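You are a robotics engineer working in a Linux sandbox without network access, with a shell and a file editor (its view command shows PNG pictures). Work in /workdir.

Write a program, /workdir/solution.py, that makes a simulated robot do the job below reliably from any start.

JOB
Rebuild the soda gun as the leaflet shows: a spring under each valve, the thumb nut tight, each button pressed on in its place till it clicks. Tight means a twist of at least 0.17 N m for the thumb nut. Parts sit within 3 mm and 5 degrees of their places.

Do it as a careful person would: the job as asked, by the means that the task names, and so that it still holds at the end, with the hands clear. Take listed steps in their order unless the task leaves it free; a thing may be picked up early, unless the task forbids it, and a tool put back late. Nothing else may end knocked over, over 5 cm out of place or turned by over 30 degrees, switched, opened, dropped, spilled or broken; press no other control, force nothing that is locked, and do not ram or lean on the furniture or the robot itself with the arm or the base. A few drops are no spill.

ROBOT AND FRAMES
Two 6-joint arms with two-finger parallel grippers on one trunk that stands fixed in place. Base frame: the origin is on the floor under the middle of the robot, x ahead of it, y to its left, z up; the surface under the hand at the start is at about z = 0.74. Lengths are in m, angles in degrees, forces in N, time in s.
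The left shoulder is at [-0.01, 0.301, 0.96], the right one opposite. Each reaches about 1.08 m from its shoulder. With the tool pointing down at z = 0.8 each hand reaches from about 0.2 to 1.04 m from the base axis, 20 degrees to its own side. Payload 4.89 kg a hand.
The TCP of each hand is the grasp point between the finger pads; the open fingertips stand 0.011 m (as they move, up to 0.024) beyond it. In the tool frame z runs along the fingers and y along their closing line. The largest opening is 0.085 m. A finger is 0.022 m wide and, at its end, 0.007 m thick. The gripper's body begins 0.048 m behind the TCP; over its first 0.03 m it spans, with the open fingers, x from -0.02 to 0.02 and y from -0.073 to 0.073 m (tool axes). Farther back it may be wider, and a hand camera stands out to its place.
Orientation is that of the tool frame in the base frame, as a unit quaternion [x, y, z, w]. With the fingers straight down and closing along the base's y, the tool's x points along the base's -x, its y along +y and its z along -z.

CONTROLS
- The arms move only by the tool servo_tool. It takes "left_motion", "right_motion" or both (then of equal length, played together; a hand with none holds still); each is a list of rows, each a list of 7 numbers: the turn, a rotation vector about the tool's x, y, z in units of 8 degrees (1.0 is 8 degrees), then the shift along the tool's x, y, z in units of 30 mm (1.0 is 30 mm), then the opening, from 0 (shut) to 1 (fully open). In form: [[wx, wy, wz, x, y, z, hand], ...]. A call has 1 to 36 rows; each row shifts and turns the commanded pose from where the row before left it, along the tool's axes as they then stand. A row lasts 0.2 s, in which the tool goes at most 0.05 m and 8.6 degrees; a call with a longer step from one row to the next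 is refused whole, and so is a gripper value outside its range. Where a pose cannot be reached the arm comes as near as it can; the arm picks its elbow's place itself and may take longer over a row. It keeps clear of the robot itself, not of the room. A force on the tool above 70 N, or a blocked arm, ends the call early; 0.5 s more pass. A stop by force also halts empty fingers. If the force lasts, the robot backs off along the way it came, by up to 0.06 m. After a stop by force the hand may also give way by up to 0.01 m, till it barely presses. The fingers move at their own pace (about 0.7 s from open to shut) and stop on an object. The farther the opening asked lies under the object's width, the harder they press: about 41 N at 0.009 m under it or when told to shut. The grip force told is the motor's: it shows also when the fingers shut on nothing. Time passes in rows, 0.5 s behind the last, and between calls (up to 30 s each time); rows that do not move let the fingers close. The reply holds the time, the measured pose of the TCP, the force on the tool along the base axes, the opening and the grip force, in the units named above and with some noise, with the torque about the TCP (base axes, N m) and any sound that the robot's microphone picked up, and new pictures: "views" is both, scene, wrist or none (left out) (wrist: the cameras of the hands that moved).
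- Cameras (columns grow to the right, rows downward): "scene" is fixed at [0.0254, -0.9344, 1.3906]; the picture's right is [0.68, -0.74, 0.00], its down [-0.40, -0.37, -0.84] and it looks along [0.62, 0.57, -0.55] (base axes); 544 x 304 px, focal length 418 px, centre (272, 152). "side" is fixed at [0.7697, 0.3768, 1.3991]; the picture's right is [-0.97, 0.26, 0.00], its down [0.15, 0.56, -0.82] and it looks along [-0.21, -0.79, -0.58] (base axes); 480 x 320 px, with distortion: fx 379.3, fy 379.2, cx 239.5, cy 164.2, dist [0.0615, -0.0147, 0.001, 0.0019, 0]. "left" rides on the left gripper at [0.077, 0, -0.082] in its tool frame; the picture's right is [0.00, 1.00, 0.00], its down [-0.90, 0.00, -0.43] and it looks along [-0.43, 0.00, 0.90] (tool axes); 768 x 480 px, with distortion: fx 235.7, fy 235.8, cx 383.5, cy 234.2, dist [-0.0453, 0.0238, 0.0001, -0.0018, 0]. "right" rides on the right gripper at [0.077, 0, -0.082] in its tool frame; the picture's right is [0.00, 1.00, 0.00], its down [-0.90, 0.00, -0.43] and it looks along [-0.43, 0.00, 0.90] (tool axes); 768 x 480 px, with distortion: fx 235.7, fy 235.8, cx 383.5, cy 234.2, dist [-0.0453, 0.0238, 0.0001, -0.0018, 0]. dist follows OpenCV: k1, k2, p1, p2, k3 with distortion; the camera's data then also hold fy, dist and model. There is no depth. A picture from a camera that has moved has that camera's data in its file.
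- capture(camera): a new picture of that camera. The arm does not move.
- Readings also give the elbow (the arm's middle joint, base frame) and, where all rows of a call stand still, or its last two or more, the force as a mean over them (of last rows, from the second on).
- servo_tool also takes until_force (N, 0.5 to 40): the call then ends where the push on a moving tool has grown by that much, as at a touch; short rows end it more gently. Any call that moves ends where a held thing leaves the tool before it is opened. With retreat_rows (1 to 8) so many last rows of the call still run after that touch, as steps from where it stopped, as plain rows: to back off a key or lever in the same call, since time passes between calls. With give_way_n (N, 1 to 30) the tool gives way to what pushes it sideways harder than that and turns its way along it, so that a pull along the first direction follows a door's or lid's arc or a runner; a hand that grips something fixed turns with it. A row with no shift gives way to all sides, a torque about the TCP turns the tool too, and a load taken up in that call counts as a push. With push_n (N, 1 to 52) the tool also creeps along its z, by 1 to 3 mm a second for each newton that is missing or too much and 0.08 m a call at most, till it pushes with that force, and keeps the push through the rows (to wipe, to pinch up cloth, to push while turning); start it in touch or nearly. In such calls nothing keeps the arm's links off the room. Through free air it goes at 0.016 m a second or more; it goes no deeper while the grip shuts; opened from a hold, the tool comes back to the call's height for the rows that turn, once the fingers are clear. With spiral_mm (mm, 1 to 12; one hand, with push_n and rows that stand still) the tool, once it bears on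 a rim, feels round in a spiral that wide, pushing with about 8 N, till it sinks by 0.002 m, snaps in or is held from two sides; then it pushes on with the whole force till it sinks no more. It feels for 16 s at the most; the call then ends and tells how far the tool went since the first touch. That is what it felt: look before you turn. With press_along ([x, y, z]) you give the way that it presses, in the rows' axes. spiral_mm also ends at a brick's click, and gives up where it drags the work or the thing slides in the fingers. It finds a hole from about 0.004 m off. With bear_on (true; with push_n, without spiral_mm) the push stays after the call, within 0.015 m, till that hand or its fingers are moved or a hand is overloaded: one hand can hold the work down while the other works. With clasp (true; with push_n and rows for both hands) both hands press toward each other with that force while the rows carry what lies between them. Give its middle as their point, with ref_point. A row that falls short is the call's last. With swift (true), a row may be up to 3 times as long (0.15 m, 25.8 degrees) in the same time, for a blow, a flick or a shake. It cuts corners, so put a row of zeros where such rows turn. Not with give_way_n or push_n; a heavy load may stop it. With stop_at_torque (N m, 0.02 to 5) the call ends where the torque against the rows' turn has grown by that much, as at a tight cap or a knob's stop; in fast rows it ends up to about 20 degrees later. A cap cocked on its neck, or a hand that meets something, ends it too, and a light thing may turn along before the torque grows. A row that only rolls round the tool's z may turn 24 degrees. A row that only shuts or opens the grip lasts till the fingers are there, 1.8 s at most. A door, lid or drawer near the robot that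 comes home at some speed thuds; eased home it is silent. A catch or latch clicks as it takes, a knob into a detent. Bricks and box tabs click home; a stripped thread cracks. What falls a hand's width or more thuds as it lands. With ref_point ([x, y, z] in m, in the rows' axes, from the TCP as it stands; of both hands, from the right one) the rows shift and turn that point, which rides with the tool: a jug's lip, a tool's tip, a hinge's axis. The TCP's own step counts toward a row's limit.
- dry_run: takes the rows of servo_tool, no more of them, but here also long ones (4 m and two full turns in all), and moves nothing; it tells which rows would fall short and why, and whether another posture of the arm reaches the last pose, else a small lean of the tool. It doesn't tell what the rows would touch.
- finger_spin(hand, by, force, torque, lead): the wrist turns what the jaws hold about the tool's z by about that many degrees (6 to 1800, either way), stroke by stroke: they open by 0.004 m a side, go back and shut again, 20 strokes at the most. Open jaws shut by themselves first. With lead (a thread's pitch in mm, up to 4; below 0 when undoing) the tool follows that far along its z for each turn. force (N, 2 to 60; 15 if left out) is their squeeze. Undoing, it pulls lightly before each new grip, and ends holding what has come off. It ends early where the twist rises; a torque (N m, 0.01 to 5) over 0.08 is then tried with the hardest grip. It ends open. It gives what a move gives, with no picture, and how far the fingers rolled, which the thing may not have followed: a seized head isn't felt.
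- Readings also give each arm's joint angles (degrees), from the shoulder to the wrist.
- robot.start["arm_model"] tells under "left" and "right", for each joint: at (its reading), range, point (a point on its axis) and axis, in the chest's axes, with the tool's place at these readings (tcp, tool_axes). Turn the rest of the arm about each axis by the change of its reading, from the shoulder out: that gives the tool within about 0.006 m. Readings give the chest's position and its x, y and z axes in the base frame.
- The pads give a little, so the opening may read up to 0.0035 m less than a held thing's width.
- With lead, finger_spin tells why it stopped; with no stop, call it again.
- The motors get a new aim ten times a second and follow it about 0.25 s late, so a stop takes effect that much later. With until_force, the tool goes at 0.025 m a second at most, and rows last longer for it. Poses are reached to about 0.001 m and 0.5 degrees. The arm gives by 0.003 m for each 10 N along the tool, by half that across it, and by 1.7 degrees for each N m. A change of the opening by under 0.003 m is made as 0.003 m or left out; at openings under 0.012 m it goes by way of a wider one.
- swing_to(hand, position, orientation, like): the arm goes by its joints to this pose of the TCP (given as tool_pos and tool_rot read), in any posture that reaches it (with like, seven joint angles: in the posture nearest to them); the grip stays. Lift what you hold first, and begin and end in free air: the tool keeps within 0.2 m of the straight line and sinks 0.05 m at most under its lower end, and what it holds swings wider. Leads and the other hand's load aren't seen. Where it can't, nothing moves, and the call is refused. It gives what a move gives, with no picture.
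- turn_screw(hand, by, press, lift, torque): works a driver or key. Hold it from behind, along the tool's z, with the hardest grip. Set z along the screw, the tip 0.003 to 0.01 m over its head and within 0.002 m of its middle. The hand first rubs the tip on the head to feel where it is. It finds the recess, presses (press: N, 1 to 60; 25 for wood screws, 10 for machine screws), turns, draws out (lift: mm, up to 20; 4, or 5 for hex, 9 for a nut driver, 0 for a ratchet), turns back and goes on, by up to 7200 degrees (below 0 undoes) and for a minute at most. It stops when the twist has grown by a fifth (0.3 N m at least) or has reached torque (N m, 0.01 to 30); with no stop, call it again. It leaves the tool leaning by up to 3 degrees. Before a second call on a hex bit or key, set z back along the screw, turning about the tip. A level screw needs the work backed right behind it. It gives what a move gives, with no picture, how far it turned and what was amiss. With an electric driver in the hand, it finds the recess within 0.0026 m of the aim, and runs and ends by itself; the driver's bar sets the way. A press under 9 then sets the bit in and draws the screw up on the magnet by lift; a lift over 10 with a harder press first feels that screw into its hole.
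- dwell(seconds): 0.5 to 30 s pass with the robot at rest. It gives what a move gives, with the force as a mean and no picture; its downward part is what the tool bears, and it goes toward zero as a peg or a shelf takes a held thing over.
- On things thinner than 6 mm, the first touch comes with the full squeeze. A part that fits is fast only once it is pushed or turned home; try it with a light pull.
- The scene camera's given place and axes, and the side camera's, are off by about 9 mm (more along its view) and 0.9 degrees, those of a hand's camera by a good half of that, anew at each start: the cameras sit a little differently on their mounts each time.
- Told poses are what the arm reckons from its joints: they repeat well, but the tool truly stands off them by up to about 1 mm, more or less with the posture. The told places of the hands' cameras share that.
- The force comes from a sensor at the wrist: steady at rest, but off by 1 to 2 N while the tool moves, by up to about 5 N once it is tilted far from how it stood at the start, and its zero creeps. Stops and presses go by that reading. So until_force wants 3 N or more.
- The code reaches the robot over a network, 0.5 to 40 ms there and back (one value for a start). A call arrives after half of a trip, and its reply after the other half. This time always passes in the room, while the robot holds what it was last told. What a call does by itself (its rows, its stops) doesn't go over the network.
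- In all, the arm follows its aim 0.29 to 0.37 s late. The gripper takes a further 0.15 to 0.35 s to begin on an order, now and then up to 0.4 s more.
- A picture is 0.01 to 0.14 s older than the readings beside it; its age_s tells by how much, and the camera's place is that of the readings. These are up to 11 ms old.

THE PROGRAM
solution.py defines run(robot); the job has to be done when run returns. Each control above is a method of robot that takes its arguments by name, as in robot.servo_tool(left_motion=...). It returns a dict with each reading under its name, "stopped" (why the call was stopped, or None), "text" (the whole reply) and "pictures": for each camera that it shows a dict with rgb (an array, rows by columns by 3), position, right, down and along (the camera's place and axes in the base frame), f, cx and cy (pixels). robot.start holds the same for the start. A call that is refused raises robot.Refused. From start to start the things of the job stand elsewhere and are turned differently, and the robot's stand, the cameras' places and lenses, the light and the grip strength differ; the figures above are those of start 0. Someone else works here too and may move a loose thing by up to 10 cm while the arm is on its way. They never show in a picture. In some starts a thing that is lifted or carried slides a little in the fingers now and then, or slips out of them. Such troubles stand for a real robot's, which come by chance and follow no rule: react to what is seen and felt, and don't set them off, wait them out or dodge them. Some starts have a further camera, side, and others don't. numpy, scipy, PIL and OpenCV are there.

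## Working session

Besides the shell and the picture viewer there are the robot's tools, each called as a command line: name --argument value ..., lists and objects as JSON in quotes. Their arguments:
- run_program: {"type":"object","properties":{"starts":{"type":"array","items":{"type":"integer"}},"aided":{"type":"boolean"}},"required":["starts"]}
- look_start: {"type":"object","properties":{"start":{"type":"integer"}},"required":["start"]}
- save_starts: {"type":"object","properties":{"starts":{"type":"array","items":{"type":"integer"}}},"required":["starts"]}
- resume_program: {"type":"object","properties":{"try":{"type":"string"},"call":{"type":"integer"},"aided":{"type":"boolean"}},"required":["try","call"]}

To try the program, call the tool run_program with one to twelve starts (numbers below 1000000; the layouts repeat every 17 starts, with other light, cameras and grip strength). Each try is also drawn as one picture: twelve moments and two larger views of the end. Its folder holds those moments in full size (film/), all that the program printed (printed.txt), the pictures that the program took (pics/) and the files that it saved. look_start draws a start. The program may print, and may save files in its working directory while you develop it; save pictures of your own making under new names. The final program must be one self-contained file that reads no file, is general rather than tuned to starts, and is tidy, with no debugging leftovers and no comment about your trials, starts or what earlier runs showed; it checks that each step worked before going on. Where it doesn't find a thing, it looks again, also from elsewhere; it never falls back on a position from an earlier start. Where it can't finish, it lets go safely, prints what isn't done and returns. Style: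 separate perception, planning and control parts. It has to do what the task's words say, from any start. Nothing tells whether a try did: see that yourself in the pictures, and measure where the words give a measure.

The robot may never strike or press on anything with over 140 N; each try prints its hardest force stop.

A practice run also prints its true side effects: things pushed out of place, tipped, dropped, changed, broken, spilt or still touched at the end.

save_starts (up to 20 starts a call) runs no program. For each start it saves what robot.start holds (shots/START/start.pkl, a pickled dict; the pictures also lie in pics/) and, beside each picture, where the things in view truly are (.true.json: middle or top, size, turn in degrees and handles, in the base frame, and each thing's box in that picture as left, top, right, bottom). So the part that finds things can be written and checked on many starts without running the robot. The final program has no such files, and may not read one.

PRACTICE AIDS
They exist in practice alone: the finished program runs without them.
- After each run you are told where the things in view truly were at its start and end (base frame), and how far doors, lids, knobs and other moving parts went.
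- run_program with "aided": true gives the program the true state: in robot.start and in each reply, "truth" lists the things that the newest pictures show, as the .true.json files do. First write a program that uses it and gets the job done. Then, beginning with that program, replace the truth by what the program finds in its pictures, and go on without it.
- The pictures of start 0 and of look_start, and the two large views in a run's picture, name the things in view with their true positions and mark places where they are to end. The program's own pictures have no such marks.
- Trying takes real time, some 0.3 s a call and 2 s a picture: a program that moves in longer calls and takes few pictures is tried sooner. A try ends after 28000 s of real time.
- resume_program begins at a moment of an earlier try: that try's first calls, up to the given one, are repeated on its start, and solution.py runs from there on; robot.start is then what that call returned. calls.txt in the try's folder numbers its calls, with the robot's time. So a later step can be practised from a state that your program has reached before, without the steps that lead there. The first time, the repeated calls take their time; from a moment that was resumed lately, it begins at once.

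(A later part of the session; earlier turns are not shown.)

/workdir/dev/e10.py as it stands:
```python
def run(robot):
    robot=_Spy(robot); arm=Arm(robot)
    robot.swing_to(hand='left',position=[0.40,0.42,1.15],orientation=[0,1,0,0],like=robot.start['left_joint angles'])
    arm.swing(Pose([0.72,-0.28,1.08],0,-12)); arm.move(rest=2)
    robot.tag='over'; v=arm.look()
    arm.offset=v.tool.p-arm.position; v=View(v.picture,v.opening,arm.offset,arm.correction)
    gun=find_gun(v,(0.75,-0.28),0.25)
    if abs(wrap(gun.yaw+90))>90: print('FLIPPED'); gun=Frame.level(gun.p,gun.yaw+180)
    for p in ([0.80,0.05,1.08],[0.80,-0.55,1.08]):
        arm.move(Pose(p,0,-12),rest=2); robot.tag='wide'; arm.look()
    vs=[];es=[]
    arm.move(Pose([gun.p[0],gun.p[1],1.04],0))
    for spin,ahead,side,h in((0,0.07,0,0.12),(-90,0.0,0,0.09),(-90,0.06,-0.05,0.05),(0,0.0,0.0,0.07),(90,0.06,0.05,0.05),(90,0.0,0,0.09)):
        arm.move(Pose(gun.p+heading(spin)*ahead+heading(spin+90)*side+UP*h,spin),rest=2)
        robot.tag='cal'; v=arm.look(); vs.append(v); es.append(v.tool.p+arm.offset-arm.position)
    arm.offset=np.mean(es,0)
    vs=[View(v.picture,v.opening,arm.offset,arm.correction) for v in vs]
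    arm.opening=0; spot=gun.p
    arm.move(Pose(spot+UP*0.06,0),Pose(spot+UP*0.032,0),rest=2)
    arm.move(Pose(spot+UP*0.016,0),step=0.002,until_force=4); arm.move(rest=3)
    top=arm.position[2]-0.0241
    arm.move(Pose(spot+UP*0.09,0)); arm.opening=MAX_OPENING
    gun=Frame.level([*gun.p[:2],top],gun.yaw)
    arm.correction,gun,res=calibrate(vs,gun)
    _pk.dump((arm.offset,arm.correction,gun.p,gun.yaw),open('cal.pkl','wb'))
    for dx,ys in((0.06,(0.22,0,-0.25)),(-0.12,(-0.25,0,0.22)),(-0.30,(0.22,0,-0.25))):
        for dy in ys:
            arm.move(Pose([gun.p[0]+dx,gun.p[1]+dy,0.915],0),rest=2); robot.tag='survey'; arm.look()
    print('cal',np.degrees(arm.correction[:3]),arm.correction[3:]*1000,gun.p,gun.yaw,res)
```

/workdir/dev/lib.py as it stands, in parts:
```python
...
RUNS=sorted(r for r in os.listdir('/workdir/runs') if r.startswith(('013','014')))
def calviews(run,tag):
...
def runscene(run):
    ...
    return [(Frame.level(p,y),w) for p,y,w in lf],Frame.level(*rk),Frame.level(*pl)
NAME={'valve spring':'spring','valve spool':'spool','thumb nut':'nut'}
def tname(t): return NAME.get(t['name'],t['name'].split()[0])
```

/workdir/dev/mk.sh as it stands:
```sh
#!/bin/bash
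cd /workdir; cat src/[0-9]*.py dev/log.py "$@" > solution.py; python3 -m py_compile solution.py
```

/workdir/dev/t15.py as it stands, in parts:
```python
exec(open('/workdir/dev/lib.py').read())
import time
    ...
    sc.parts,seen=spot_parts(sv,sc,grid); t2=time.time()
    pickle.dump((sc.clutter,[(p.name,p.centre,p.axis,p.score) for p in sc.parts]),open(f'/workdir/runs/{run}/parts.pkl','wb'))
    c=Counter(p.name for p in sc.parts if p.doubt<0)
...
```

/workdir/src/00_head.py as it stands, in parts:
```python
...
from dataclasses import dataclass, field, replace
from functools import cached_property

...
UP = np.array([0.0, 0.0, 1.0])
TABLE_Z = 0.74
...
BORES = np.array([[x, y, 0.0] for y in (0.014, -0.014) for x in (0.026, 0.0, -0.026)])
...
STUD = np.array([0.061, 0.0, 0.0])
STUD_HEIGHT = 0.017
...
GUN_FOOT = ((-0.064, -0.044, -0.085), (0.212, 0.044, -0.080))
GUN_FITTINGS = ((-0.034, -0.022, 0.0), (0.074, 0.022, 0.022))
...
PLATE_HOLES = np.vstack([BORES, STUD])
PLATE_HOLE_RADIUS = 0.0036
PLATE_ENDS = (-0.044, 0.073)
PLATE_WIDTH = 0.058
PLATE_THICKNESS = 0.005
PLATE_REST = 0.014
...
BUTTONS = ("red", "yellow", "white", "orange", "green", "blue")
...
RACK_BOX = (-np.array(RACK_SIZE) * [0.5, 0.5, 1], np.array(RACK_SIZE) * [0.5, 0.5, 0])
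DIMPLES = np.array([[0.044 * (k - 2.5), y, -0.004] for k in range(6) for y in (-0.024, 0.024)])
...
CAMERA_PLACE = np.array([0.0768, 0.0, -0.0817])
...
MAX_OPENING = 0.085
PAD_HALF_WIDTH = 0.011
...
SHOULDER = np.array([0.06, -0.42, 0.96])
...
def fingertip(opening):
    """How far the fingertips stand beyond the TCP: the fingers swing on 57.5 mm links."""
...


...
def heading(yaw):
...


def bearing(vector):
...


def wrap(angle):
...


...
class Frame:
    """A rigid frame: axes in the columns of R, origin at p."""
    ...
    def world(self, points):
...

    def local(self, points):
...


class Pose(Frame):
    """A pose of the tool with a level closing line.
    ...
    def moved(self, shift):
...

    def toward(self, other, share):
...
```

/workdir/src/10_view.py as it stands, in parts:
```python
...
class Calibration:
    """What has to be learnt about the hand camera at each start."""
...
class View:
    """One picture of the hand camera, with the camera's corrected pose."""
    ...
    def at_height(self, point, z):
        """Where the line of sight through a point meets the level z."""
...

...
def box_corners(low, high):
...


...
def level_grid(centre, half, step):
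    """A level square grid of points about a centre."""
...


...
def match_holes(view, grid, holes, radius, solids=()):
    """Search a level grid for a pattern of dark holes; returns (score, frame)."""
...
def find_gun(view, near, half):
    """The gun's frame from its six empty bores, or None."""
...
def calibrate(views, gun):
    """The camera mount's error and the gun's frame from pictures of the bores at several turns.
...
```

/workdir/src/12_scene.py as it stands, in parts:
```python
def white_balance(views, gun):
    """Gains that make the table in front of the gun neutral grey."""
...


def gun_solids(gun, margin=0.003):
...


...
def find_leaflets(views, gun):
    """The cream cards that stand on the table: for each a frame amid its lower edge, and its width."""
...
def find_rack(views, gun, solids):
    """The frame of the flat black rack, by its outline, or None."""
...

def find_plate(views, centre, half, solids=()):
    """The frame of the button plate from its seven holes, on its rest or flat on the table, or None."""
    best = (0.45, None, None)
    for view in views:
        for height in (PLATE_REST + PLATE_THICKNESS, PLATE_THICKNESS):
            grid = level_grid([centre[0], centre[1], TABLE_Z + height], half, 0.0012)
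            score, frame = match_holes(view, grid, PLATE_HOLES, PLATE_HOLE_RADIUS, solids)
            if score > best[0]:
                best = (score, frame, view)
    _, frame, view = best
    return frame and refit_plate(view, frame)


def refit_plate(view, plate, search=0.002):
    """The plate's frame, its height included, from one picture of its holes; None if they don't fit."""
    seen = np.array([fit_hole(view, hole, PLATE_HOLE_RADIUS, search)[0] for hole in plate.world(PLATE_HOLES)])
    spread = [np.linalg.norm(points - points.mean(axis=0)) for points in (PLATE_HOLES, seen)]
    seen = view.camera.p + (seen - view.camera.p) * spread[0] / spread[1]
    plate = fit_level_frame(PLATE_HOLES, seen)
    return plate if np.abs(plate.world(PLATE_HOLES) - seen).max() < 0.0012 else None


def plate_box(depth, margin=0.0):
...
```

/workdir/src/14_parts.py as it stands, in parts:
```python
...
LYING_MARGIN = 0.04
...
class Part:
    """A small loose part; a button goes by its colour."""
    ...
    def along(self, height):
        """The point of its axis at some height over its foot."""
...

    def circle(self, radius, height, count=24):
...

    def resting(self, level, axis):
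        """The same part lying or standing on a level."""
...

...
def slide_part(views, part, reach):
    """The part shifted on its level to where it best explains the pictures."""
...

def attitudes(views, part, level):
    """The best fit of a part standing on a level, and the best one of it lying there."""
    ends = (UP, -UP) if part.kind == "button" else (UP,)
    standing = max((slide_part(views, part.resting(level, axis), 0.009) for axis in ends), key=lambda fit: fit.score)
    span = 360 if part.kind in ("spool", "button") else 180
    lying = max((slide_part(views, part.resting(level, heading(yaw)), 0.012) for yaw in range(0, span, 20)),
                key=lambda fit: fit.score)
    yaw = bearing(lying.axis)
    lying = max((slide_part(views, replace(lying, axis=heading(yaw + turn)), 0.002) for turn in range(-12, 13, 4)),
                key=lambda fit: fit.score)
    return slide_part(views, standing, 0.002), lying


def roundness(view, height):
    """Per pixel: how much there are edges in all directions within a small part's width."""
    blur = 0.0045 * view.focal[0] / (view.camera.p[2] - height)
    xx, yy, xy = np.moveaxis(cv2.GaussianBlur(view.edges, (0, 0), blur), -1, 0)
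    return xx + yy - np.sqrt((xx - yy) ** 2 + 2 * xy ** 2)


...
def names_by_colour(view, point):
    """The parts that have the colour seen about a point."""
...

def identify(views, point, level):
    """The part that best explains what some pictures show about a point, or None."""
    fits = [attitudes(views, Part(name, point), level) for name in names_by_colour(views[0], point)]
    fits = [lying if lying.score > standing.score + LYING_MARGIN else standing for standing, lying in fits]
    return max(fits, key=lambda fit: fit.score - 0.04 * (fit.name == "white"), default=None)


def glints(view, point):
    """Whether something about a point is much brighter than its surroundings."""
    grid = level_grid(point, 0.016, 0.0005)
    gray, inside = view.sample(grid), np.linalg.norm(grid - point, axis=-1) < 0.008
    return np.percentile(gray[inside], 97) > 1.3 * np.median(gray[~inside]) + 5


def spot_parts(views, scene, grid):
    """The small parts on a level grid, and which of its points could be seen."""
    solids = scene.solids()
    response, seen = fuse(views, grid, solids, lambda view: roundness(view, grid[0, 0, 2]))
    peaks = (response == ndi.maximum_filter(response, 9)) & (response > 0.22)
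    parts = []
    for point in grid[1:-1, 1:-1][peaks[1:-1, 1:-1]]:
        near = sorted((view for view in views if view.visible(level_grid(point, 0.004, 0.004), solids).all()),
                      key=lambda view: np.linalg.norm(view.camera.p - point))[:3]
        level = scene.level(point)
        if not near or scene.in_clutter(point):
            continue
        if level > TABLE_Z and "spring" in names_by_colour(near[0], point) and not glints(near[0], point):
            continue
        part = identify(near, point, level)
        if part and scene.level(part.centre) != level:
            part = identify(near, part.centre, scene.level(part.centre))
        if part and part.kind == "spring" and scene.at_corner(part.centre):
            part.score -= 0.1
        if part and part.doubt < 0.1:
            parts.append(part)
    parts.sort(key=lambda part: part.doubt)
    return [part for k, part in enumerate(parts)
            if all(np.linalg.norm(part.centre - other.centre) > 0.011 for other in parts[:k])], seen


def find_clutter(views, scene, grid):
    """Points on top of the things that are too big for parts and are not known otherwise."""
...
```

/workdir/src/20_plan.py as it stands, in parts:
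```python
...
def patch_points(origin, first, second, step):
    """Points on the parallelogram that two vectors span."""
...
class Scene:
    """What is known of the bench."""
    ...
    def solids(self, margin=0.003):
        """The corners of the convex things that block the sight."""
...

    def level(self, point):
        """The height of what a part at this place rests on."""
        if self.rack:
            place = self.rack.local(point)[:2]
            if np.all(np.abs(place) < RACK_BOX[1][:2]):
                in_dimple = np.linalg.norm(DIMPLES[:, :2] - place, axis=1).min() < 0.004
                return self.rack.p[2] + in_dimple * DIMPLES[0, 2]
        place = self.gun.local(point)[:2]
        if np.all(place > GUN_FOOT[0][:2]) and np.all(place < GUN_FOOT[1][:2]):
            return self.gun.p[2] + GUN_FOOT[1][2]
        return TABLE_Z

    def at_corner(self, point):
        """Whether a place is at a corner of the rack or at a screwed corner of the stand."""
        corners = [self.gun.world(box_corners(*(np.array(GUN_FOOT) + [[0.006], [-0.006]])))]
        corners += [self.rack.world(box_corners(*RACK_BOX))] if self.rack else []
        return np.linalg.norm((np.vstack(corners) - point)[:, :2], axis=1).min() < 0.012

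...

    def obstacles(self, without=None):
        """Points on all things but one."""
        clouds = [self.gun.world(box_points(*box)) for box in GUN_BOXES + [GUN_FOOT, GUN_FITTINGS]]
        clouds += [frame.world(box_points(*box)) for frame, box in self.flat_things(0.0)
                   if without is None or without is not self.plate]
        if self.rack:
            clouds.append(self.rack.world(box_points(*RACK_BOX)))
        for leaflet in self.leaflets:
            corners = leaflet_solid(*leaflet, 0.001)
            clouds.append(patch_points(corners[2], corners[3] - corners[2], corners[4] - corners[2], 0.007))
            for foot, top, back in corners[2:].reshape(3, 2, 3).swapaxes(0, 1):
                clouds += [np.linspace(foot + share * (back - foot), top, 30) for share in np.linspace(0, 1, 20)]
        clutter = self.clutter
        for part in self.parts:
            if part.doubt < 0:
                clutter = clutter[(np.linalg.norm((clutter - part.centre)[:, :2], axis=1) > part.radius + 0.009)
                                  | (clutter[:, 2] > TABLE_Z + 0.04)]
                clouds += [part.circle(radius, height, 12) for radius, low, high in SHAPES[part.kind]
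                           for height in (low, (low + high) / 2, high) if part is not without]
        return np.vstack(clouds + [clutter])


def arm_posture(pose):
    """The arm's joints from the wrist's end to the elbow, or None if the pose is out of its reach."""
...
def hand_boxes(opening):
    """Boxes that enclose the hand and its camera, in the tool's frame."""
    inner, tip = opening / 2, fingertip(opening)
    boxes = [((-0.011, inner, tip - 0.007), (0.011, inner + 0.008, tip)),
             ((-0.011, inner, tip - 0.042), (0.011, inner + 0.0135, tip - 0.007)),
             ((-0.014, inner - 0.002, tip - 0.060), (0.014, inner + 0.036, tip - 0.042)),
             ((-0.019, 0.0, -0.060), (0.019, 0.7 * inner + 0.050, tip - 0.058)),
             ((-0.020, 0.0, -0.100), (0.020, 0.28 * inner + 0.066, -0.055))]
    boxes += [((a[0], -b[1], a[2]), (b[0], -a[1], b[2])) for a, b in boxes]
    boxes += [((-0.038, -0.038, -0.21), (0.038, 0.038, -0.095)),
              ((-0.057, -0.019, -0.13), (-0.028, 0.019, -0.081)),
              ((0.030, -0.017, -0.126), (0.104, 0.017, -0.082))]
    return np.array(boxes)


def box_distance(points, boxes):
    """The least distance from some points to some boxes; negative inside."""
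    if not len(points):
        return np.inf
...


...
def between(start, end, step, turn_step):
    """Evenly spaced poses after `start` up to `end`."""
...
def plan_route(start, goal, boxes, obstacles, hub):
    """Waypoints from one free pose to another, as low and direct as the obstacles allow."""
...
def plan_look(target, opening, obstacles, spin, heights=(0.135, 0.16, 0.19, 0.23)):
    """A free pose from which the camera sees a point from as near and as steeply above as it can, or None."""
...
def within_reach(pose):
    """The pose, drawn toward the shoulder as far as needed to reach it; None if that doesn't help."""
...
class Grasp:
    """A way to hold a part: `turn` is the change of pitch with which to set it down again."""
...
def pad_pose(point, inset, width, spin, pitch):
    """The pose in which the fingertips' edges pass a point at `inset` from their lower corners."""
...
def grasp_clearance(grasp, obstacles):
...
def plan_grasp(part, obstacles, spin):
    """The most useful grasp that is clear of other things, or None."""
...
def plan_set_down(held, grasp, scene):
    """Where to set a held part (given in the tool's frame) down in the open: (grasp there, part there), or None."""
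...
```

```bash
cd /workdir && python3 - <<'EOF'
s=open('src/20_plan.py').read()
a=s.index('    boxes = [((-0.011, inner, tip - 0.007)'); b=s.index('    boxes += [((a[0]')
s=s[:a]+'''    knuckle, elbow = inner + 0.032, 0.066 + 0.165 * inner
    boxes = [((-0.011, inner, tip - 0.007), (0.011, inner + 0.0075, tip)),
             ((-0.011, inner, tip - 0.044), (0.011, inner + 0.0135, tip - 0.007)),
             ((-0.014, inner - 0.002, tip - 0.060), (0.014, knuckle, tip - 0.042)),
             ((-0.019, 0.0, -0.060), (0.019, 0.4 * knuckle + 0.6 * elbow, tip - 0.058)),
             ((-0.020, 0.0, -0.100), (0.020, elbow, -0.058))]
'''+s[b:]
s=s.replace('''    def level(self, point):
        """The height of what a part at this place rests on."""''','''    def level(self, point, radius=1.0):
        """The height of what a part of some radius at this place rests on."""''')
s=s.replace("in_dimple = np.linalg.norm(DIMPLES[:, :2] - place, axis=1).min() < 0.004","in_dimple = radius < 0.007 and np.linalg.norm(DIMPLES[:, :2] - place, axis=1).min() < 0.007")
a=s.index('    def at_corner'); b=s.index('    def obstacles')
s=s[:a]+'''    def misleading(self, point):
        """Whether corners, screws or clutter at a place could pass for a spring."""
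        spots = [self.gun.world(box_corners(*(np.array(GUN_FOOT) + [[0.006], [-0.006]]))), self.clutter]
        spots += [self.rack.world(box_corners(*RACK_BOX))] if self.rack else []
        return np.linalg.norm((np.vstack(spots) - point)[:, :2], axis=1).min() < 0.014 or point[0] > self.far

    def in_clutter(self, point):
        tall = self.clutter[self.clutter[:, 2] > TABLE_Z + 0.04]
        return bool(np.any(np.linalg.norm((tall - point)[:, :2], axis=1) < 0.004))

    @property
    def far(self):
        """The x beyond which the hand might meet the wall behind the leaflets."""
        return self.gun.p[0] + 0.29

'''+s[b:]
s=s.replace("            if part.doubt < 0:\n","            if part.doubt < 0.04:\n")
s=s.replace("        clutter = self.clutter\n","        clouds.append(patch_points([self.far + 0.02, -0.9, TABLE_Z], np.array([0, 1.3, 0]), 0.35 * UP, 0.02))\n        clutter = self.clutter\n")
s+='''

def plan_plate_grasp(plate, obstacles, gun):
    """A clear grasp across the plate, as near its middle as may be, or None."""
    depth = min(0.0075, plate.p[2] - TABLE_Z - 0.001)
    middle = np.mean(PLATE_ENDS)
    best = (-np.inf, None)
    for shift in np.arange(-0.045, 0.046, 0.005):
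        point = plate.world([middle + shift, 0.0, -depth])
        for turn in range(-360, 361, 180):
            grasp = Grasp(pad_pose(point, PAD_HALF_WIDTH, PLATE_WIDTH, plate.yaw + turn, 0), PLATE_WIDTH)
            gap = min(grasp_clearance(grasp, obstacles), 0.005)
            worth = gap - 0.07 * abs(shift) - 5e-6 * abs(grasp.pose.spin - gun.yaw) - 0.001 * (turn % 360 != 0)
            if gap > 0.0005:
                best = max(best, (worth, grasp), key=lambda entry: entry[0])
    return best[1]


def reachable_spin(point, yaw, step, near):
    """Of the spins yaw + k * step at which the upright tool reaches a point, the one nearest another."""
    spins = [spin for spin in yaw + np.arange(-360, 361, step) if arm_posture(Pose(point, spin)) is not None]
    return min(spins, key=lambda spin: abs(spin - near), default=yaw)


def survey_poses(gun, style):
    """Poses from which to see the bench about the gun; each style looks from elsewhere."""
    if style == 0:
        spin, columns, rows = 0, (0.06, -0.12, -0.30), (0.22, 0.0, -0.25)
    else:
        spin, columns = (-90 if style == 1 else 90), (0.075, -0.11, -0.33)
        rows = np.array([0.26, 0.09, -0.08, -0.25, -0.42]) + heading(spin)[1] * 0.05
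    poses = [within_reach(Pose([gun.p[0] + x, gun.p[1] + y, TABLE_Z + 0.175], spin))
             for k, x in enumerate(columns) for y in rows[::(-1) ** k]]
    return [pose for pose in poses if pose]
'''
open('src/20_plan.py','w').write(s)

s=open('src/14_parts.py').read()
s=s.replace('''def attitudes(views, part, level):
    """The best fit of a part standing on a level, and the best one of it lying there."""
    ends = (UP, -UP) if part.kind == "button" else (UP,)
    standing = max((slide_part(views, part.resting(level, axis), 0.009) for axis in ends), key=lambda fit: fit.score)
    span''','''def fit_standing(views, part, scene):
    def rest(part, axis):
        return part.resting(scene.level(part.centre, part.radius), axis)

    fit = slide_part(views, rest(part, UP), 0.011)
    fits = [slide_part(views, rest(fit, axis), 0.004) for axis in ((UP, -UP) if part.kind == "button" else (UP,))]
    return max(fits, key=lambda fit: fit.score)


def fit_lying(views, part, scene):
    level = scene.level(part.centre)
    span''')
a=s.index("    lying = max((slide_part(views, replace(lying"); b=s.index("def roundness")
s=s[:a]+'''    return max((slide_part(views, replace(lying, axis=heading(yaw + turn)), 0.003) for turn in range(-12, 13, 3)),
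               key=lambda fit: fit.score)


'''+s[b:]
a=s.index("def identify"); b=s.index("def glints")
s=s[:a]+'''def identify(views, point, scene):
    """The part that best explains what some pictures show about a point, or None."""
    def merit(fit):
        return fit.score - 0.04 * (fit.name == "white") - LYING_MARGIN * fit.lying

    fits = [fit_standing(views, Part(name, point), scene) for name in names_by_colour(views[0], point)]
    if fits and max(fit.score for fit in fits) > 0.4:
        fits += [fit_lying(views[:2], Part(fit.name, point), scene) for fit in fits
                 if fit.score > max(other.score for other in fits) - 0.1]
        fits = [slide_part(views, fit, 0.0015) for fit in fits]
    return max(fits, key=merit, default=None)


'''+s[b:]
a=s.index("        level = scene.level(point)\n"); b=s.index("        if part and part.doubt < 0.1:")
s=s[:a]+'''        if not near or scene.in_clutter(point):
            continue
        if scene.level(point) > TABLE_Z and "spring" in names_by_colour(near[0], point) and not glints(near[0], point):
            continue
        part = identify(near, point, scene)
        if part and part.name in ("spring", "white") and scene.misleading(part.centre):
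            part.score -= 0.1
'''+s[b:]
open('src/14_parts.py','w').write(s)
EOF
cat > src/30_arm.py <<'EOF'


# ======================================================================
# Control
# ======================================================================
class Unfinished(Exception):
    """The job cannot go on."""


class Setback(Exception):
    """A move went wrong; the step can be tried again."""


class Dropped(Setback):
    """The held thing has left the fingers."""


class Arm:
    """The right arm: keeps track of the commanded pose and turns poses into servo rows."""

    def __init__(self, robot):
        self.robot, self.reading = robot, robot.start
        self.calibration = Calibration()
        self.opening = MAX_OPENING
        self.held_width = None
        self.adopt_measured_pose()

    position = property(lambda self: np.array(self.reading["right_tool_pos"]))
    width = property(lambda self: self.reading["right_width"])
    stopped = property(lambda self: self.reading["stopped"])
    heard = property(lambda self: self.reading.get("heard") or "")

    def adopt_measured_pose(self):
        """Take the measured pose for the commanded one, after the robot has moved the latter by itself."""
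        self.commanded = Frame(Rotation.from_quat(self.reading["right_tool_rot"]).as_matrix(), self.position)
        joints, (_, closing, along) = self.reading["right_joint angles"], self.commanded.R.T
        spin = joints[0] - joints[-1] + wrap(bearing(closing) - 90 - joints[0] + joints[-1])
        self.pose = Pose(self.position, spin, np.degrees(np.arctan2(-along @ heading(spin), -along[2])))
        self.exact = False

    def swing(self, pose):
        """Go to a pose by the joints; this makes the commanded pose exactly known."""
        self.reading = self.robot.swing_to(hand="right", position=pose.p.tolist(),
                                           orientation=Rotation.from_matrix(pose.R).as_quat().tolist(),
                                           like=self.reading["right_joint angles"])
        self.pose = self.commanded = pose
        self.exact = True
        if self.stopped:
            self.adopt_measured_pose()
        self.check_hold()

    def play(self, poses, **options):
        """Go through poses, one to a row; False if the move was stopped."""
        if self.commanded is not self.pose:
            poses = [self.pose] + poses
        for first in range(0, len(poses), 36):
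            path = [self.commanded] + poses[first:first + 36]
            rows = [[*(Rotation.from_matrix(a.R.T @ b.R).as_rotvec(degrees=True) / 8).tolist(),
                     *(a.local(b.p) / 0.03).tolist(), self.opening / MAX_OPENING] for a, b in zip(path, path[1:])]
            self.reading = self.robot.servo_tool(right_motion=rows, **options)
            self.pose = self.commanded = path[-1]
            if self.stopped:
                self.adopt_measured_pose()
                break
        self.check_hold()
        return not self.stopped

    def check_hold(self):
        if self.held_width and self.width < self.held_width - 0.004:
            self.held_width = None
            raise Dropped

    def follow(self, waypoints):
        """Go through free air along straight lines, and come to rest."""
        poses = []
        for start, end in zip([self.pose] + waypoints, waypoints):
            leg = between(start, end, 0.04 if np.linalg.norm((end.p - start.p)[:2]) > 0.06 else 0.025, 8)
            poses += leg + leg[-1:]
        goal = waypoints[-1]
        if not self.play(poses + [goal]):
            raise Setback("the arm was stopped on its way")
        miss = np.linalg.norm(self.position - goal.p)
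        if miss > 0.012:
            self.adopt_measured_pose()
            raise Setback("the arm fell short")
        if miss > 0.0015 or not self.exact:
            self.swing(goal)

    def shift(self, vector):
        """A short straight move away from the work."""
        self.play(between(self.pose, self.pose.moved(vector), 0.012, 8))

    def probe(self, goal, slow=0.008, force=4.0, step=0.002):
        """Go toward a pose, slowly over the last stretch, till something is touched; returns what is left."""
        distance = np.linalg.norm(goal.p - self.pose.p)
        near = self.pose.toward(goal, max(0.0, 1 - slow / distance))
        self.play(between(self.pose, near, 0.005, 8) + between(near, goal, step, 8), until_force=force)
        return float(np.linalg.norm(goal.p - self.position))

    def feel_for_hole(self, millimetres):
        self.play([self.pose] * 2, push_n=4, spiral_mm=millimetres)
        self.adopt_measured_pose()

    def grip(self, opening):
        self.opening, self.held_width = opening, None
        self.play([self.pose])
        return self.width

    def screw(self, by, torque):
        """Turn a held nut stroke by stroke; True if the twist stopped it. The fingers end open."""
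        self.held_width = None
        self.reading = self.robot.finger_spin(hand="right", by=by, force=15, torque=torque, lead=np.sign(by) * 1.0)
        self.opening = self.width
        self.adopt_measured_pose()
        return bool(self.stopped)

    def look(self):
        picture = self.robot.capture(camera="right")["pictures"]["right"]
        return View(picture, self.width, self.calibration)
EOF
cat > src/40_job.py <<'EOF'


class Handler:
    """Finds the things on the bench and brings them into the hand."""

    def __init__(self, robot):
        self.robot, self.arm = robot, Arm(robot)
        self.scene = None
        self.surveys = 0
        self.troubles = []      # places at which a look or a grasp came to nothing

    # ---- moving ----
    def travel(self, goal, load=None):
        """Go to a free pose, round the things on the bench; `load` is a box in the tool's frame."""
        boxes = hand_boxes(max(self.arm.width, self.arm.opening))
        if load is not None:
            boxes = np.concatenate([boxes, [load]])
        hub = self.scene.gun.p - [0.17, 0.0, 0.0]
        route = plan_route(self.arm.pose, goal, boxes, self.scene.obstacles(), hub)
        if route is None:
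            raise Setback("no free way")
        self.arm.follow(route)

    def look_at(self, point, spin=None, **options):
        spin = self.arm.pose.spin if spin is None else spin
        pose = plan_look(point, max(self.arm.width, self.arm.opening), self.scene.obstacles(), spin, **options)
        if pose is None:
            raise Setback("no place to look from")
        self.travel(pose)
        return self.arm.look()

    # ---- finding ----
    def explore(self):
        """Find the gun, calibrate the camera on it and map the bench."""
        self.robot.swing_to(hand="left", position=[0.40, 0.42, 1.15], orientation=[0, 1, 0, 0],
                            like=self.robot.start["left_joint angles"])
        gun, overviews = None, []
        for place in ([0.72, -0.28], [0.80, 0.05], [0.80, -0.55], [0.60, -0.1], [0.60, -0.45]):
            if gun and len(overviews) >= 3:
                break
            pose = Pose([*place, TABLE_Z + 0.34], 0, -12)
            if not overviews:
                self.arm.swing(pose)
            self.arm.follow([pose])
            overviews.append(self.look_and_centre())
            gun = gun or find_gun(overviews[-1], pose.p + [0.03, 0.0, 0.0], 0.25)
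        if gun is None:
            raise Unfinished("the gun was not found")
        gun = self.calibrate_camera(gun)
        overviews = [View(view.picture, view.opening, self.arm.calibration) for view in overviews]
        self.scene = Scene(gun, find_leaflets(overviews, gun))
        self.survey(with_plate=True)

    def look_and_centre(self):
        """A picture, after which the camera's told place is tied to the arm's."""
        view = self.arm.look()
        self.arm.calibration.offset = self.arm.calibration.offset + view.tool.p - self.arm.position
        return View(view.picture, view.opening, self.arm.calibration)

    def calibrate_camera(self, gun):
        """Look at the bores from all round to learn how the camera sits; returns the gun's exact frame."""
        calibration, views, offsets = self.arm.calibration, [], []
        self.arm.follow([within_reach(Pose([*gun.p[:2], TABLE_Z + 0.30]))])
        stations = [(0, 0.07, 0.0, 0.12), (90, 0.0, 0.0, 0.09), (90, 0.06, 0.05, 0.05),
                    (0, 0.0, 0.0, 0.07), (-90, 0.06, -0.05, 0.05), (-90, 0.0, 0.0, 0.09)]
        for lift in (0.0, 0.02):
            for spin, ahead, side, height in stations:
                place = gun.p + heading(spin) * ahead + heading(spin + 90) * side + UP * (height + lift)
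                self.arm.follow([within_reach(Pose(place, spin))])
                views.append(self.look_and_centre())
                offsets.append(calibration.offset)
            calibration.offset = np.mean(offsets, axis=0)
            views = [View(view.picture, view.opening, calibration) for view in views]
            mount, exact_gun, error = calibrate(views, gun)
            if error < 0.6:
                calibration.mount = mount
                calibration.white = white_balance(views[:1], exact_gun)
                return exact_gun
        raise Unfinished("the camera could not be calibrated on the gun")

    def survey(self, with_plate=False):
        """Look over the whole bench, each time from other places, and note where the loose things are."""
        scene, views = self.scene, []
        self.arm.opening = MAX_OPENING
        self.arm.follow([within_reach(Pose([*self.arm.pose.p[:2], TABLE_Z + 0.175], self.arm.pose.spin))])
        for pose in survey_poses(scene.gun, self.surveys % 3):
            self.travel(pose)
            views.append(self.arm.look())
        self.surveys += 1
        if with_plate:
            scene.plate = None
            scene.plate = find_plate(views, scene.solids())
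            scene.rest = scene.rest or scene.plate
        scene.rack = scene.rack or find_rack(views, scene.gun, scene.solids())
        grid = level_grid([scene.gun.p[0] - 0.06, scene.gun.p[1] - 0.07, TABLE_Z + 0.007], 0.46, 0.002)
        scene.clutter = find_clutter(views, scene, grid)
        scene.parts = []
        self.update_parts(views, grid)

    def update_parts(self, views, grid):
        """Replace what is known of the small parts where some pictures show the bench."""
        found, seen = spot_parts(views, self.scene, grid)
        shown = grid[ndi.binary_erosion(seen, iterations=6)]
        kept = [part for part in self.scene.parts
                if not np.any(np.linalg.norm((shown - part.centre)[:, :2], axis=1) < 0.002)
                and all(np.linalg.norm(part.centre - other.centre) > 0.012 for other in found)]
        self.scene.parts = kept + found

    def trouble_at(self, part):
        return sum(np.linalg.norm(place - part.centre) < 0.012 for place in self.troubles)

    def inspect(self, part):
        """A close look at a part and its neighbours; returns it as it now stands, or None."""
        self.arm.opening = 2 * part.radius + 0.012
        view = self.look_at(part.centre, self.scene.gun.yaw + 90 * self.trouble_at(part))
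        for half in (0.055, 0.13):
            self.update_parts([view], level_grid([*part.centre[:2], TABLE_Z + 0.007], half, 0.002))
            same = [other for other in self.scene.parts
                    if other.name == part.name and np.linalg.norm(other.centre - part.centre) < 0.012]
            if same:
                return same[0]
        return None

    def find(self, name):
        """A part of some name that has just been seen from close by."""
        surveys = 0
        while True:
            known = [part for part in self.scene.parts if part.name == name and self.trouble_at(part) < 4
                     and (part.doubt < 0.04 or surveys and not self.trouble_at(part))]
            if not known:
                if surveys == 3:
                    raise Unfinished(f"no {name} was found that can be taken")
                self.survey(with_plate=self.scene.plate is not None)
                surveys += 1
                continue
            part = min(known, key=lambda part: (self.trouble_at(part), max(part.doubt, 0.0),
                                                np.linalg.norm(part.centre - SHOULDER)))
            try:
                fresh = self.inspect(part)
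            except Setback:
                fresh = None
            if fresh and fresh.doubt < (0.05 if self.trouble_at(part) else 0.0):
                return fresh
            self.troubles.append(part.centre)

    # ---- grasping ----
    def take(self, grasp, squeeze=0.0):
        """Close on a thing and lift it; False if it isn't there or something is in the way."""
        arm = self.arm
        arm.opening = grasp.opening
        self.travel(grasp.hover)
        if arm.probe(grasp.pose, slow=0.0) < 0.0025 and -0.003 < arm.grip(squeeze) - grasp.width < 0.0018:
            arm.held_width = grasp.width
            return True
        arm.grip(grasp.opening)
        arm.play(between(arm.pose, grasp.hover, 0.012, 8))
        return False

    def lift(self, grasp):
        clear = grasp.pose.moved(UP * 0.007)
        self.arm.play(between(self.arm.pose, clear, 0.007, 8) + between(clear, grasp.hover, 0.012, 8))

    def fetch(self, name):
        """Bring a part into the upright hand; returns it in the tool's frame, and the grasp.

        A part that lies, or that the upright hand cannot get at, is first stood up in the open.
        """
        for _ in range(14):
            part = self.find(name)
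            grasp = plan_grasp(part, self.scene.obstacles(without=part), self.scene.gun.yaw)
            if grasp is None:
                self.troubles.append(part.centre)
                self.make_room(part)
                continue
            held = self.pick(part, grasp)
            if held and part.upright and grasp.pose.pitch == 0:
                return held, grasp
            if held:
                self.set_down(held, grasp)
        raise Unfinished(f"the {name} could not be picked up")

    def pick(self, part, grasp):
        """Lift a part; returns it in the tool's frame, or None."""
        self.scene.parts.remove(part)
        taken = False
        try:
            taken = self.take(grasp)
        finally:
            if not taken:
                self.scene.parts.append(part)
                self.troubles.append(part.centre)
        if not taken:
            return None
        self.lift(grasp)
        return replace(part, centre=grasp.pose.local(part.centre), axis=part.axis @ grasp.pose.R)

    def make_room(self, part):
        """Set the nearest neighbour of a hemmed-in part aside."""
        others = [other for other in self.scene.parts if other is not part and other.doubt < 0
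                  and np.linalg.norm(other.centre - part.centre) < 0.17]
        for other in sorted(others, key=lambda other: np.linalg.norm(other.centre - part.centre)):
            obstacles = self.scene.obstacles(without=other)
            if plan_grasp(other, obstacles, self.scene.gun.yaw) and (other := self.inspect(other)):
                grasp = plan_grasp(other, self.scene.obstacles(without=other), self.scene.gun.yaw)
                held = grasp and self.pick(other, grasp)
                if held:
                    self.set_down(held, grasp)
                return

    def set_down(self, held, grasp):
        """Put the held part on an open piece of the table."""
        plan = plan_set_down(held, grasp, self.scene)
        if plan is None:
            raise Unfinished("there is no room to set a part down")
        there, part = plan
        self.travel(there.pose.moved(UP * 0.03), load_box(held))
        self.arm.probe(there.pose.moved(-UP * 0.002))
        self.arm.grip(there.opening)
        self.arm.shift(there.hover.p - there.pose.p)
        self.scene.parts.append(part)


class Assembler:
    """The steps of the leaflet."""

    def __init__(self, robot):
        self.hands = Handler(robot)
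        self.arm = self.hands.arm
        self.todo = [(f"spring {k + 1}", partial(self.fit_spring, k)) for k in range(6)]
        self.todo += [(f"valve spool {k + 1}", partial(self.fit_spool, k)) for k in range(6)]
        self.todo += [("button plate", self.fit_plate), ("thumb nut", self.fit_nut)]
        self.todo += [(f"{colour} button", partial(self.fit_button, k)) for k, colour in enumerate(BUTTONS)]

    scene = property(lambda self: self.hands.scene)
    gun = property(lambda self: self.hands.scene.gun)

    def work(self):
        self.hands.explore()
        while self.todo:
            name, step = self.todo[0]
            if not any(self.attempt(step) for _ in range(6)):
                raise Unfinished(f"the {name} would not go in place")
            self.todo.pop(0)

    def attempt(self, step):
        try:
            return step()
        except Setback:
            self.arm.shift(UP * 0.03)
            self.hands.survey(with_plate=self.scene.plate is not None)
            return False

    def lower(self, contact, load, depth, entered, spiral=5):
        """From above a pose of first contact, sink by up to `depth`; returns how far it went.

        If it stays on the rim, above `entered`, the hand feels round for the way in.
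        """
        hover = contact.moved(UP * (self.gun.p[2] + GUN_FITTINGS[1][2] + 0.012 + load[1][2] - contact.p[2]))
        self.hands.travel(hover, load)
        self.arm.probe(contact.moved(-UP * depth), slow=depth + 0.005)
        if contact.p[2] - self.arm.position[2] < entered:
            self.arm.feel_for_hole(spiral)
        return contact.p[2] - self.arm.position[2]

    def contact_pose(self, held, point):
        """The pose in which the foot of a held part is at a point of the gun."""
        point = self.gun.world(point)
        spin = reachable_spin(point + UP * 0.06, self.gun.yaw, 180, self.arm.pose.spin)
        return Pose(point - Pose(np.zeros(3), spin).world(held.along(0.0)), spin)

    def release(self, width):
        self.arm.grip(width + 0.008)
        self.rise()

    def rise(self):
        self.arm.shift(UP * max(0.005, self.gun.p[2] + 0.075 - self.arm.pose.p[2]))

    def give_up_hold(self, held, grasp):
        """A part that would not go in is set down, to be seen and taken afresh."""
        self.rise()
        self.hands.set_down(held, grasp)
        return False

    def fit_spring(self, bore):
        held, grasp = self.hands.fetch("spring")
        if self.lower(self.contact_pose(held, BORES[bore]), load_box(held), 0.0065, 0.004) < 0.004:
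            return self.give_up_hold(held, grasp)
        self.release(grasp.width)
        return True

    def fit_spool(self, bore):
        held, grasp = self.hands.fetch("spool")
        if self.lower(self.contact_pose(held, BORES[bore]), load_box(held), 0.016, 0.006) < 0.006:
            return self.give_up_hold(held, grasp)
        self.release(grasp.width)
        return True

    def fit_plate(self):
        scene, hands, arm = self.scene, self.hands, self.arm
        if scene.plate is None:
            hands.survey(with_plate=True)
            return False
        arm.opening = PLATE_WIDTH + 0.012
        view = hands.look_at(scene.plate.world([np.mean(PLATE_ENDS), 0.0, 0.0]), wrap(scene.plate.yaw))
        plate = find_plate([view], gun_solids(self.gun))
        if plate is None:
            raise Setback("the plate has gone")
        scene.plate = plate
        grasp = plan_plate_grasp(plate, scene.obstacles(without=plate), self.gun)
        if grasp is None or not hands.take(grasp, PLATE_WIDTH - 0.018):
            return False
        scene.plate = None
        hands.lift(grasp)
        held = Frame(grasp.pose.R.T @ plate.R, grasp.pose.local(plate.p))
        corners = held.world(box_corners(*plate_box(PLATE_THICKNESS)))
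        load = (corners.min(axis=0), corners.max(axis=0))

        def contact_pose(held):
            point = self.gun.world([0.0, 0.0, 0.016 + PLATE_THICKNESS])
            spin = self.gun.yaw - bearing(Pose(np.zeros(3)).R @ held.R[:, 0])
            spin = reachable_spin(point + UP * 0.05, spin, 360, arm.pose.spin)
            return Pose(point - Pose(np.zeros(3), spin).world(held.p), spin)

        hands.travel(contact_pose(held).moved(UP * 0.02), load)
        view = arm.look()
        seen = refit_plate(view, Frame(view.tool.R @ held.R, view.tool.world(held.p)), 0.003)
        if seen:
            held = Frame(view.tool.R.T @ seen.R, view.tool.local(seen.p))
        if self.lower(contact_pose(held), load, 0.018, 0.006, spiral=4) < 0.006:
            raise Unfinished("the plate would not go on")
        self.release(PLATE_WIDTH + 0.004)
        return True

    def top_height(self, point):
        """How high above the gun's top face the shut fingertips meet something at a point of the gun."""
        self.arm.opening = 0.0
        point = self.gun.world(point)
        spin = reachable_spin(point + UP * 0.06, self.gun.yaw, 90, self.arm.pose.spin)
        self.arm.follow([Pose(point + UP * (fingertip(0.0) + 0.04), spin)])
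        self.arm.grip(0.0)
        self.arm.probe(Pose(point + UP * (fingertip(0.0) + 0.014), spin), slow=0.016)
        return self.arm.position[2] - fingertip(0.0) - self.gun.p[2]

    def fit_nut(self):
        held, grasp = self.hands.fetch("nut")
        if self.lower(self.contact_pose(held, STUD + UP * STUD_HEIGHT), load_box(held), 0.010, 0.003) < 0.003:
            return self.give_up_hold(held, grasp)
        tight = any(self.arm.screw(1800, torque) for torque in (0.28, 0.28, 0.28, 0.23))
        self.rise()
        height = self.top_height(STUD)
        self.rise()
        if not tight or abs(height - 0.0215) > 0.002:
            raise Unfinished("the thumb nut is not tight on the plate")
        return True

    def fit_button(self, bore):
        held, grasp = self.hands.fetch(BUTTONS[bore])
        if self.lower(self.contact_pose(held, BORES[bore] + UP * 0.016), load_box(held), 0.012, 0.005, 4) < 0.005:
            return self.give_up_hold(held, grasp)
        clicked = self.press(16)
        self.release(grasp.width - 0.002)
        if not clicked:
            self.top_height(BORES[bore])
            clicked = self.press(22)
            self.rise()
        return True

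    def press(self, force):
        """Push down from a touch; True if it clicks."""
        self.arm.probe(self.arm.pose.moved(-UP * 0.012), slow=0.012, force=force, step=0.001)
        return "snap" in self.arm.heard or "click" in self.arm.heard

    def leave(self):
        """Open the hand and take it away from the work."""
        self.arm.held_width = None
        self.arm.grip(min(self.arm.width + 0.008, MAX_OPENING))
        if self.scene:
            self.arm.shift(UP * max(0.005, TABLE_Z + 0.17 - self.arm.pose.p[2]))
            self.hands.travel(Pose([self.gun.p[0] - 0.2, self.gun.p[1], TABLE_Z + 0.26]))


def run(robot):
    assembler = Assembler(robot)
    try:
        assembler.work()
    except (Unfinished, Setback, robot.Refused) as reason:
        print(f"Stopped: {reason}. Not done: {', '.join(name for name, _ in assembler.todo)}.")
    assembler.leave()
EOF
python3 - <<'EOF'
s=open('/workdir/src/00_head.py').read()
s=s.replace("from functools import cached_property","from functools import cached_property, partial")
open('/workdir/src/00_head.py','w').write(s)
s=open('/workdir/src/20_plan.py').read()
s=s.replace('''def box_distance(''','''def load_box(part):
    """A box about a part that is given in the tool's frame."""
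    points = np.vstack([part.circle(part.radius, height) for height in (0.0, part.length)])
    return points.min(axis=0), points.max(axis=0)


def box_distance(''')
open('/workdir/src/20_plan.py','w').write(s)
s=open('/workdir/src/12_scene.py').read()
a=s.index('def find_plate'); b=s.index('def refit_plate')
s=s[:a]+'''def find_plate(views, solids):
    """The frame of the button plate from its seven holes, on its rest or flat on the table, or None."""
    matches = []
    for height in (PLATE_REST + PLATE_THICKNESS, PLATE_THICKNESS):
        for view in views:
            centre = view.at_height(view.camera.world([0.0, -0.25, 1.0]), TABLE_Z + height)
            grid = level_grid(centre, 0.18, 0.0013)
            matches.append((*match_holes(view, grid, PLATE_HOLES, PLATE_HOLE_RADIUS, solids), view))
        for score, frame, view in sorted(matches, key=lambda match: -match[0])[:3]:
            plate = score > 0.45 and refit_plate(view, frame)
            if plate and -0.003 < plate.p[2] - TABLE_Z - PLATE_THICKNESS < PLATE_REST + 0.003:
                return plate
    return None


'''+s[b:]
open('/workdir/src/12_scene.py','w').write(s)
EOF
cat > dev/log.py <<'EOF'

# ---- dev logging ----
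import pickle as _pk, time as _tm, sys as _sys, traceback as _tb
np.set_printoptions(precision=4,suppress=True,linewidth=220)
_logf=open('log.txt','a'); _print=print
def dlog(*a): _print(*a,file=_logf,flush=True)
def print(*a): dlog(*a); _print(*a)
class _Spy:
    def __init__(s,robot):
        s.r=robot; s.start=robot.start; s.Refused=robot.Refused; s.n=0; s.last=robot.start; s.tag=''; s.truth=None
    def __getattr__(s,name):
        f=getattr(s.r,name)
        def call(**kw):
            rep=f(**kw); s.n+=1; s.truth=rep.get('truth')
            if 'right_tool_pos' in rep:
                s.last=rep
                o={k:v for k,v in kw.items() if 'motion' not in k and k not in('like','orientation','hand','position')}
                dlog('  #%d %s%s %s t%.1f p%s F%s w%.4f f%.0f'%(s.n,name[:5],len(kw.get('right_motion',[])) or '',o or '',rep['clock'],rep['right_tool_pos'],rep['right_wrist_force'],rep['right_width'],rep['right_finger_force']),
                  {k:v for k,v in rep.items() if v is not None and k not in('text','pictures','clock','truth','chest position','chest axes') and not k.startswith(('left','right','stopped in'))} or '')
                first=rep['text'].split('\n')[0]
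                if not first.startswith('clock') and not rep['stopped']: dlog('     TEXT',first[:400])
            return rep
        return call
_look=Arm.look
def _logged(self,*a,**k):
    v=_look(self,*a,**k); r=self.robot
    f=_sys._getframe(1); tag=f.f_code.co_name
    if tag in('look_at','look_and_centre'): f=f.f_back; tag=f.f_code.co_name
    if tag=='inspect': p=f.f_locals['part']; tag+=' %s %.4f %.4f %.4f'%(p.name,*p.centre)
    dlog('  #%d look %s'%(r.n,tag))
    pic=dict(v.picture); pic['rgb']=cv2.imencode('.png',np.asarray(pic['rgb'],np.uint8))[1]
    _pk.dump(dict(picture=pic,width=v.opening,cal=(self.calibration.offset,self.calibration.mount,self.calibration.white),tag=tag,truth=r.truth,reading={k:x for k,x in r.last.items() if k not in('pictures','text')},pose=(self.pose.p,self.pose.spin,self.pose.pitch),scene=_dump_scene()),open('v%04d.pkl'%r.n,'wb'))
    return v
Arm.look=_logged
_A=[]
def _dump_scene():
    s=_A and _A[0].hands.scene
    if not s: return None
    fr=lambda f: f and (f.p,f.yaw)
    return dict(gun=fr(s.gun),leaflets=[(fr(f),w) for f,w in s.leaflets],rack=fr(s.rack),rest=fr(s.rest),plate=fr(s.plate),clutter=s.clutter.astype(np.float32),parts=[(p.name,p.centre,p.axis,p.score) for p in s.parts])
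def _show(x):
    if isinstance(x,Part): return '%s%s%s %.2f'%(x.name,x.centre,'' if x.upright else ' axis%s'%x.axis.round(2),x.score)
    if isinstance(x,Grasp): return 'Grasp(%s w%.3f turn%.0f)'%(_show(x.pose),x.width,x.turn)
    if isinstance(x,Pose): return '%s s%.0f p%.0f'%(x.p,x.spin,x.pitch)
    if isinstance(x,Frame): return '%s y%.1f'%(x.p,x.yaw)
    if isinstance(x,(tuple,list)): return '('+', '.join(_show(y) for y in x[:8])+')'
    if isinstance(x,float): return '%.4f'%x
    if isinstance(x,np.ndarray) and x.size>8 or isinstance(x,(View,Scene,Handler,Assembler,Arm)): return '.'
    return str(x)
def _trace(owner,name,args=True):
    f=globals()[name] if owner is None else getattr(owner,name)
    def g(*a,**k):
        t=_tm.process_time()
        try: r=f(*a,**k)
        except Exception as e:
            dlog('EXC',name,type(e).__name__,e); raise
        dlog('>',name,_show(a) if args else '','->',_show(r),'%.1fs'%(_tm.process_time()-t)); return r
    if owner is None: globals()[name]=g
    else: setattr(owner,name,g)
for _n in('inspect','take','set_down','make_room','survey'): _trace(Handler,_n)
for _n in [n for n in vars(Assembler) if n.startswith('fit_')]+['lower','top_height','press']: _trace(Assembler,_n,_n.startswith('fit'))
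for _n in('plan_grasp','plan_plate_grasp','find_plate','refit_plate','calibrate','find_rack','find_leaflets'): _trace(None,_n,False)
_init=Assembler.__init__
def _init2(self,robot): _init(self,robot); _A.append(self)
Assembler.__init__=_init2
_run=run
def run(robot):
    spy=_Spy(robot); t=_tm.time()
    try: _run(spy)
    except Exception: print(_tb.format_exc()[-900:])
    dlog('END calls %d clock %.0f real %.0f cpu %.0f'%(spy.n,spy.last['clock'],_tm.time()-t,_tm.process_time()))
EOF
dev/mk.sh; cat > dev/t16.py <<'EOF'
exec(open('/workdir/dev/lib.py').read())
import time
for run in ([RUNS[int(a)] for a in sys.argv[1:]] or RUNS):
    gun=calviews(run,'none')[1]; lf,rack,pl=runscene(run)
    cl,parts=pickle.load(open(f'/workdir/runs/{run}/parts.pkl','rb'))
    sc=Scene(gun,lf,rack,pl,pl,cl,[Part(*p) for p in parts])
    for p in sc.parts:
        if p.name in('spring','white') and sc.misleading(p.centre): p.score-=0.1
    t0=time.time(); out=[]; hub=gun.p-[0.17,0,0]
    home=Pose(gun.p+UP*0.075,gun.yaw)
    for name in ['spring','spool','plate','nut',*BUTTONS]:
        if name=='plate':
            ob=sc.obstacles(without=pl); g=plan_plate_grasp(pl,ob,gun)
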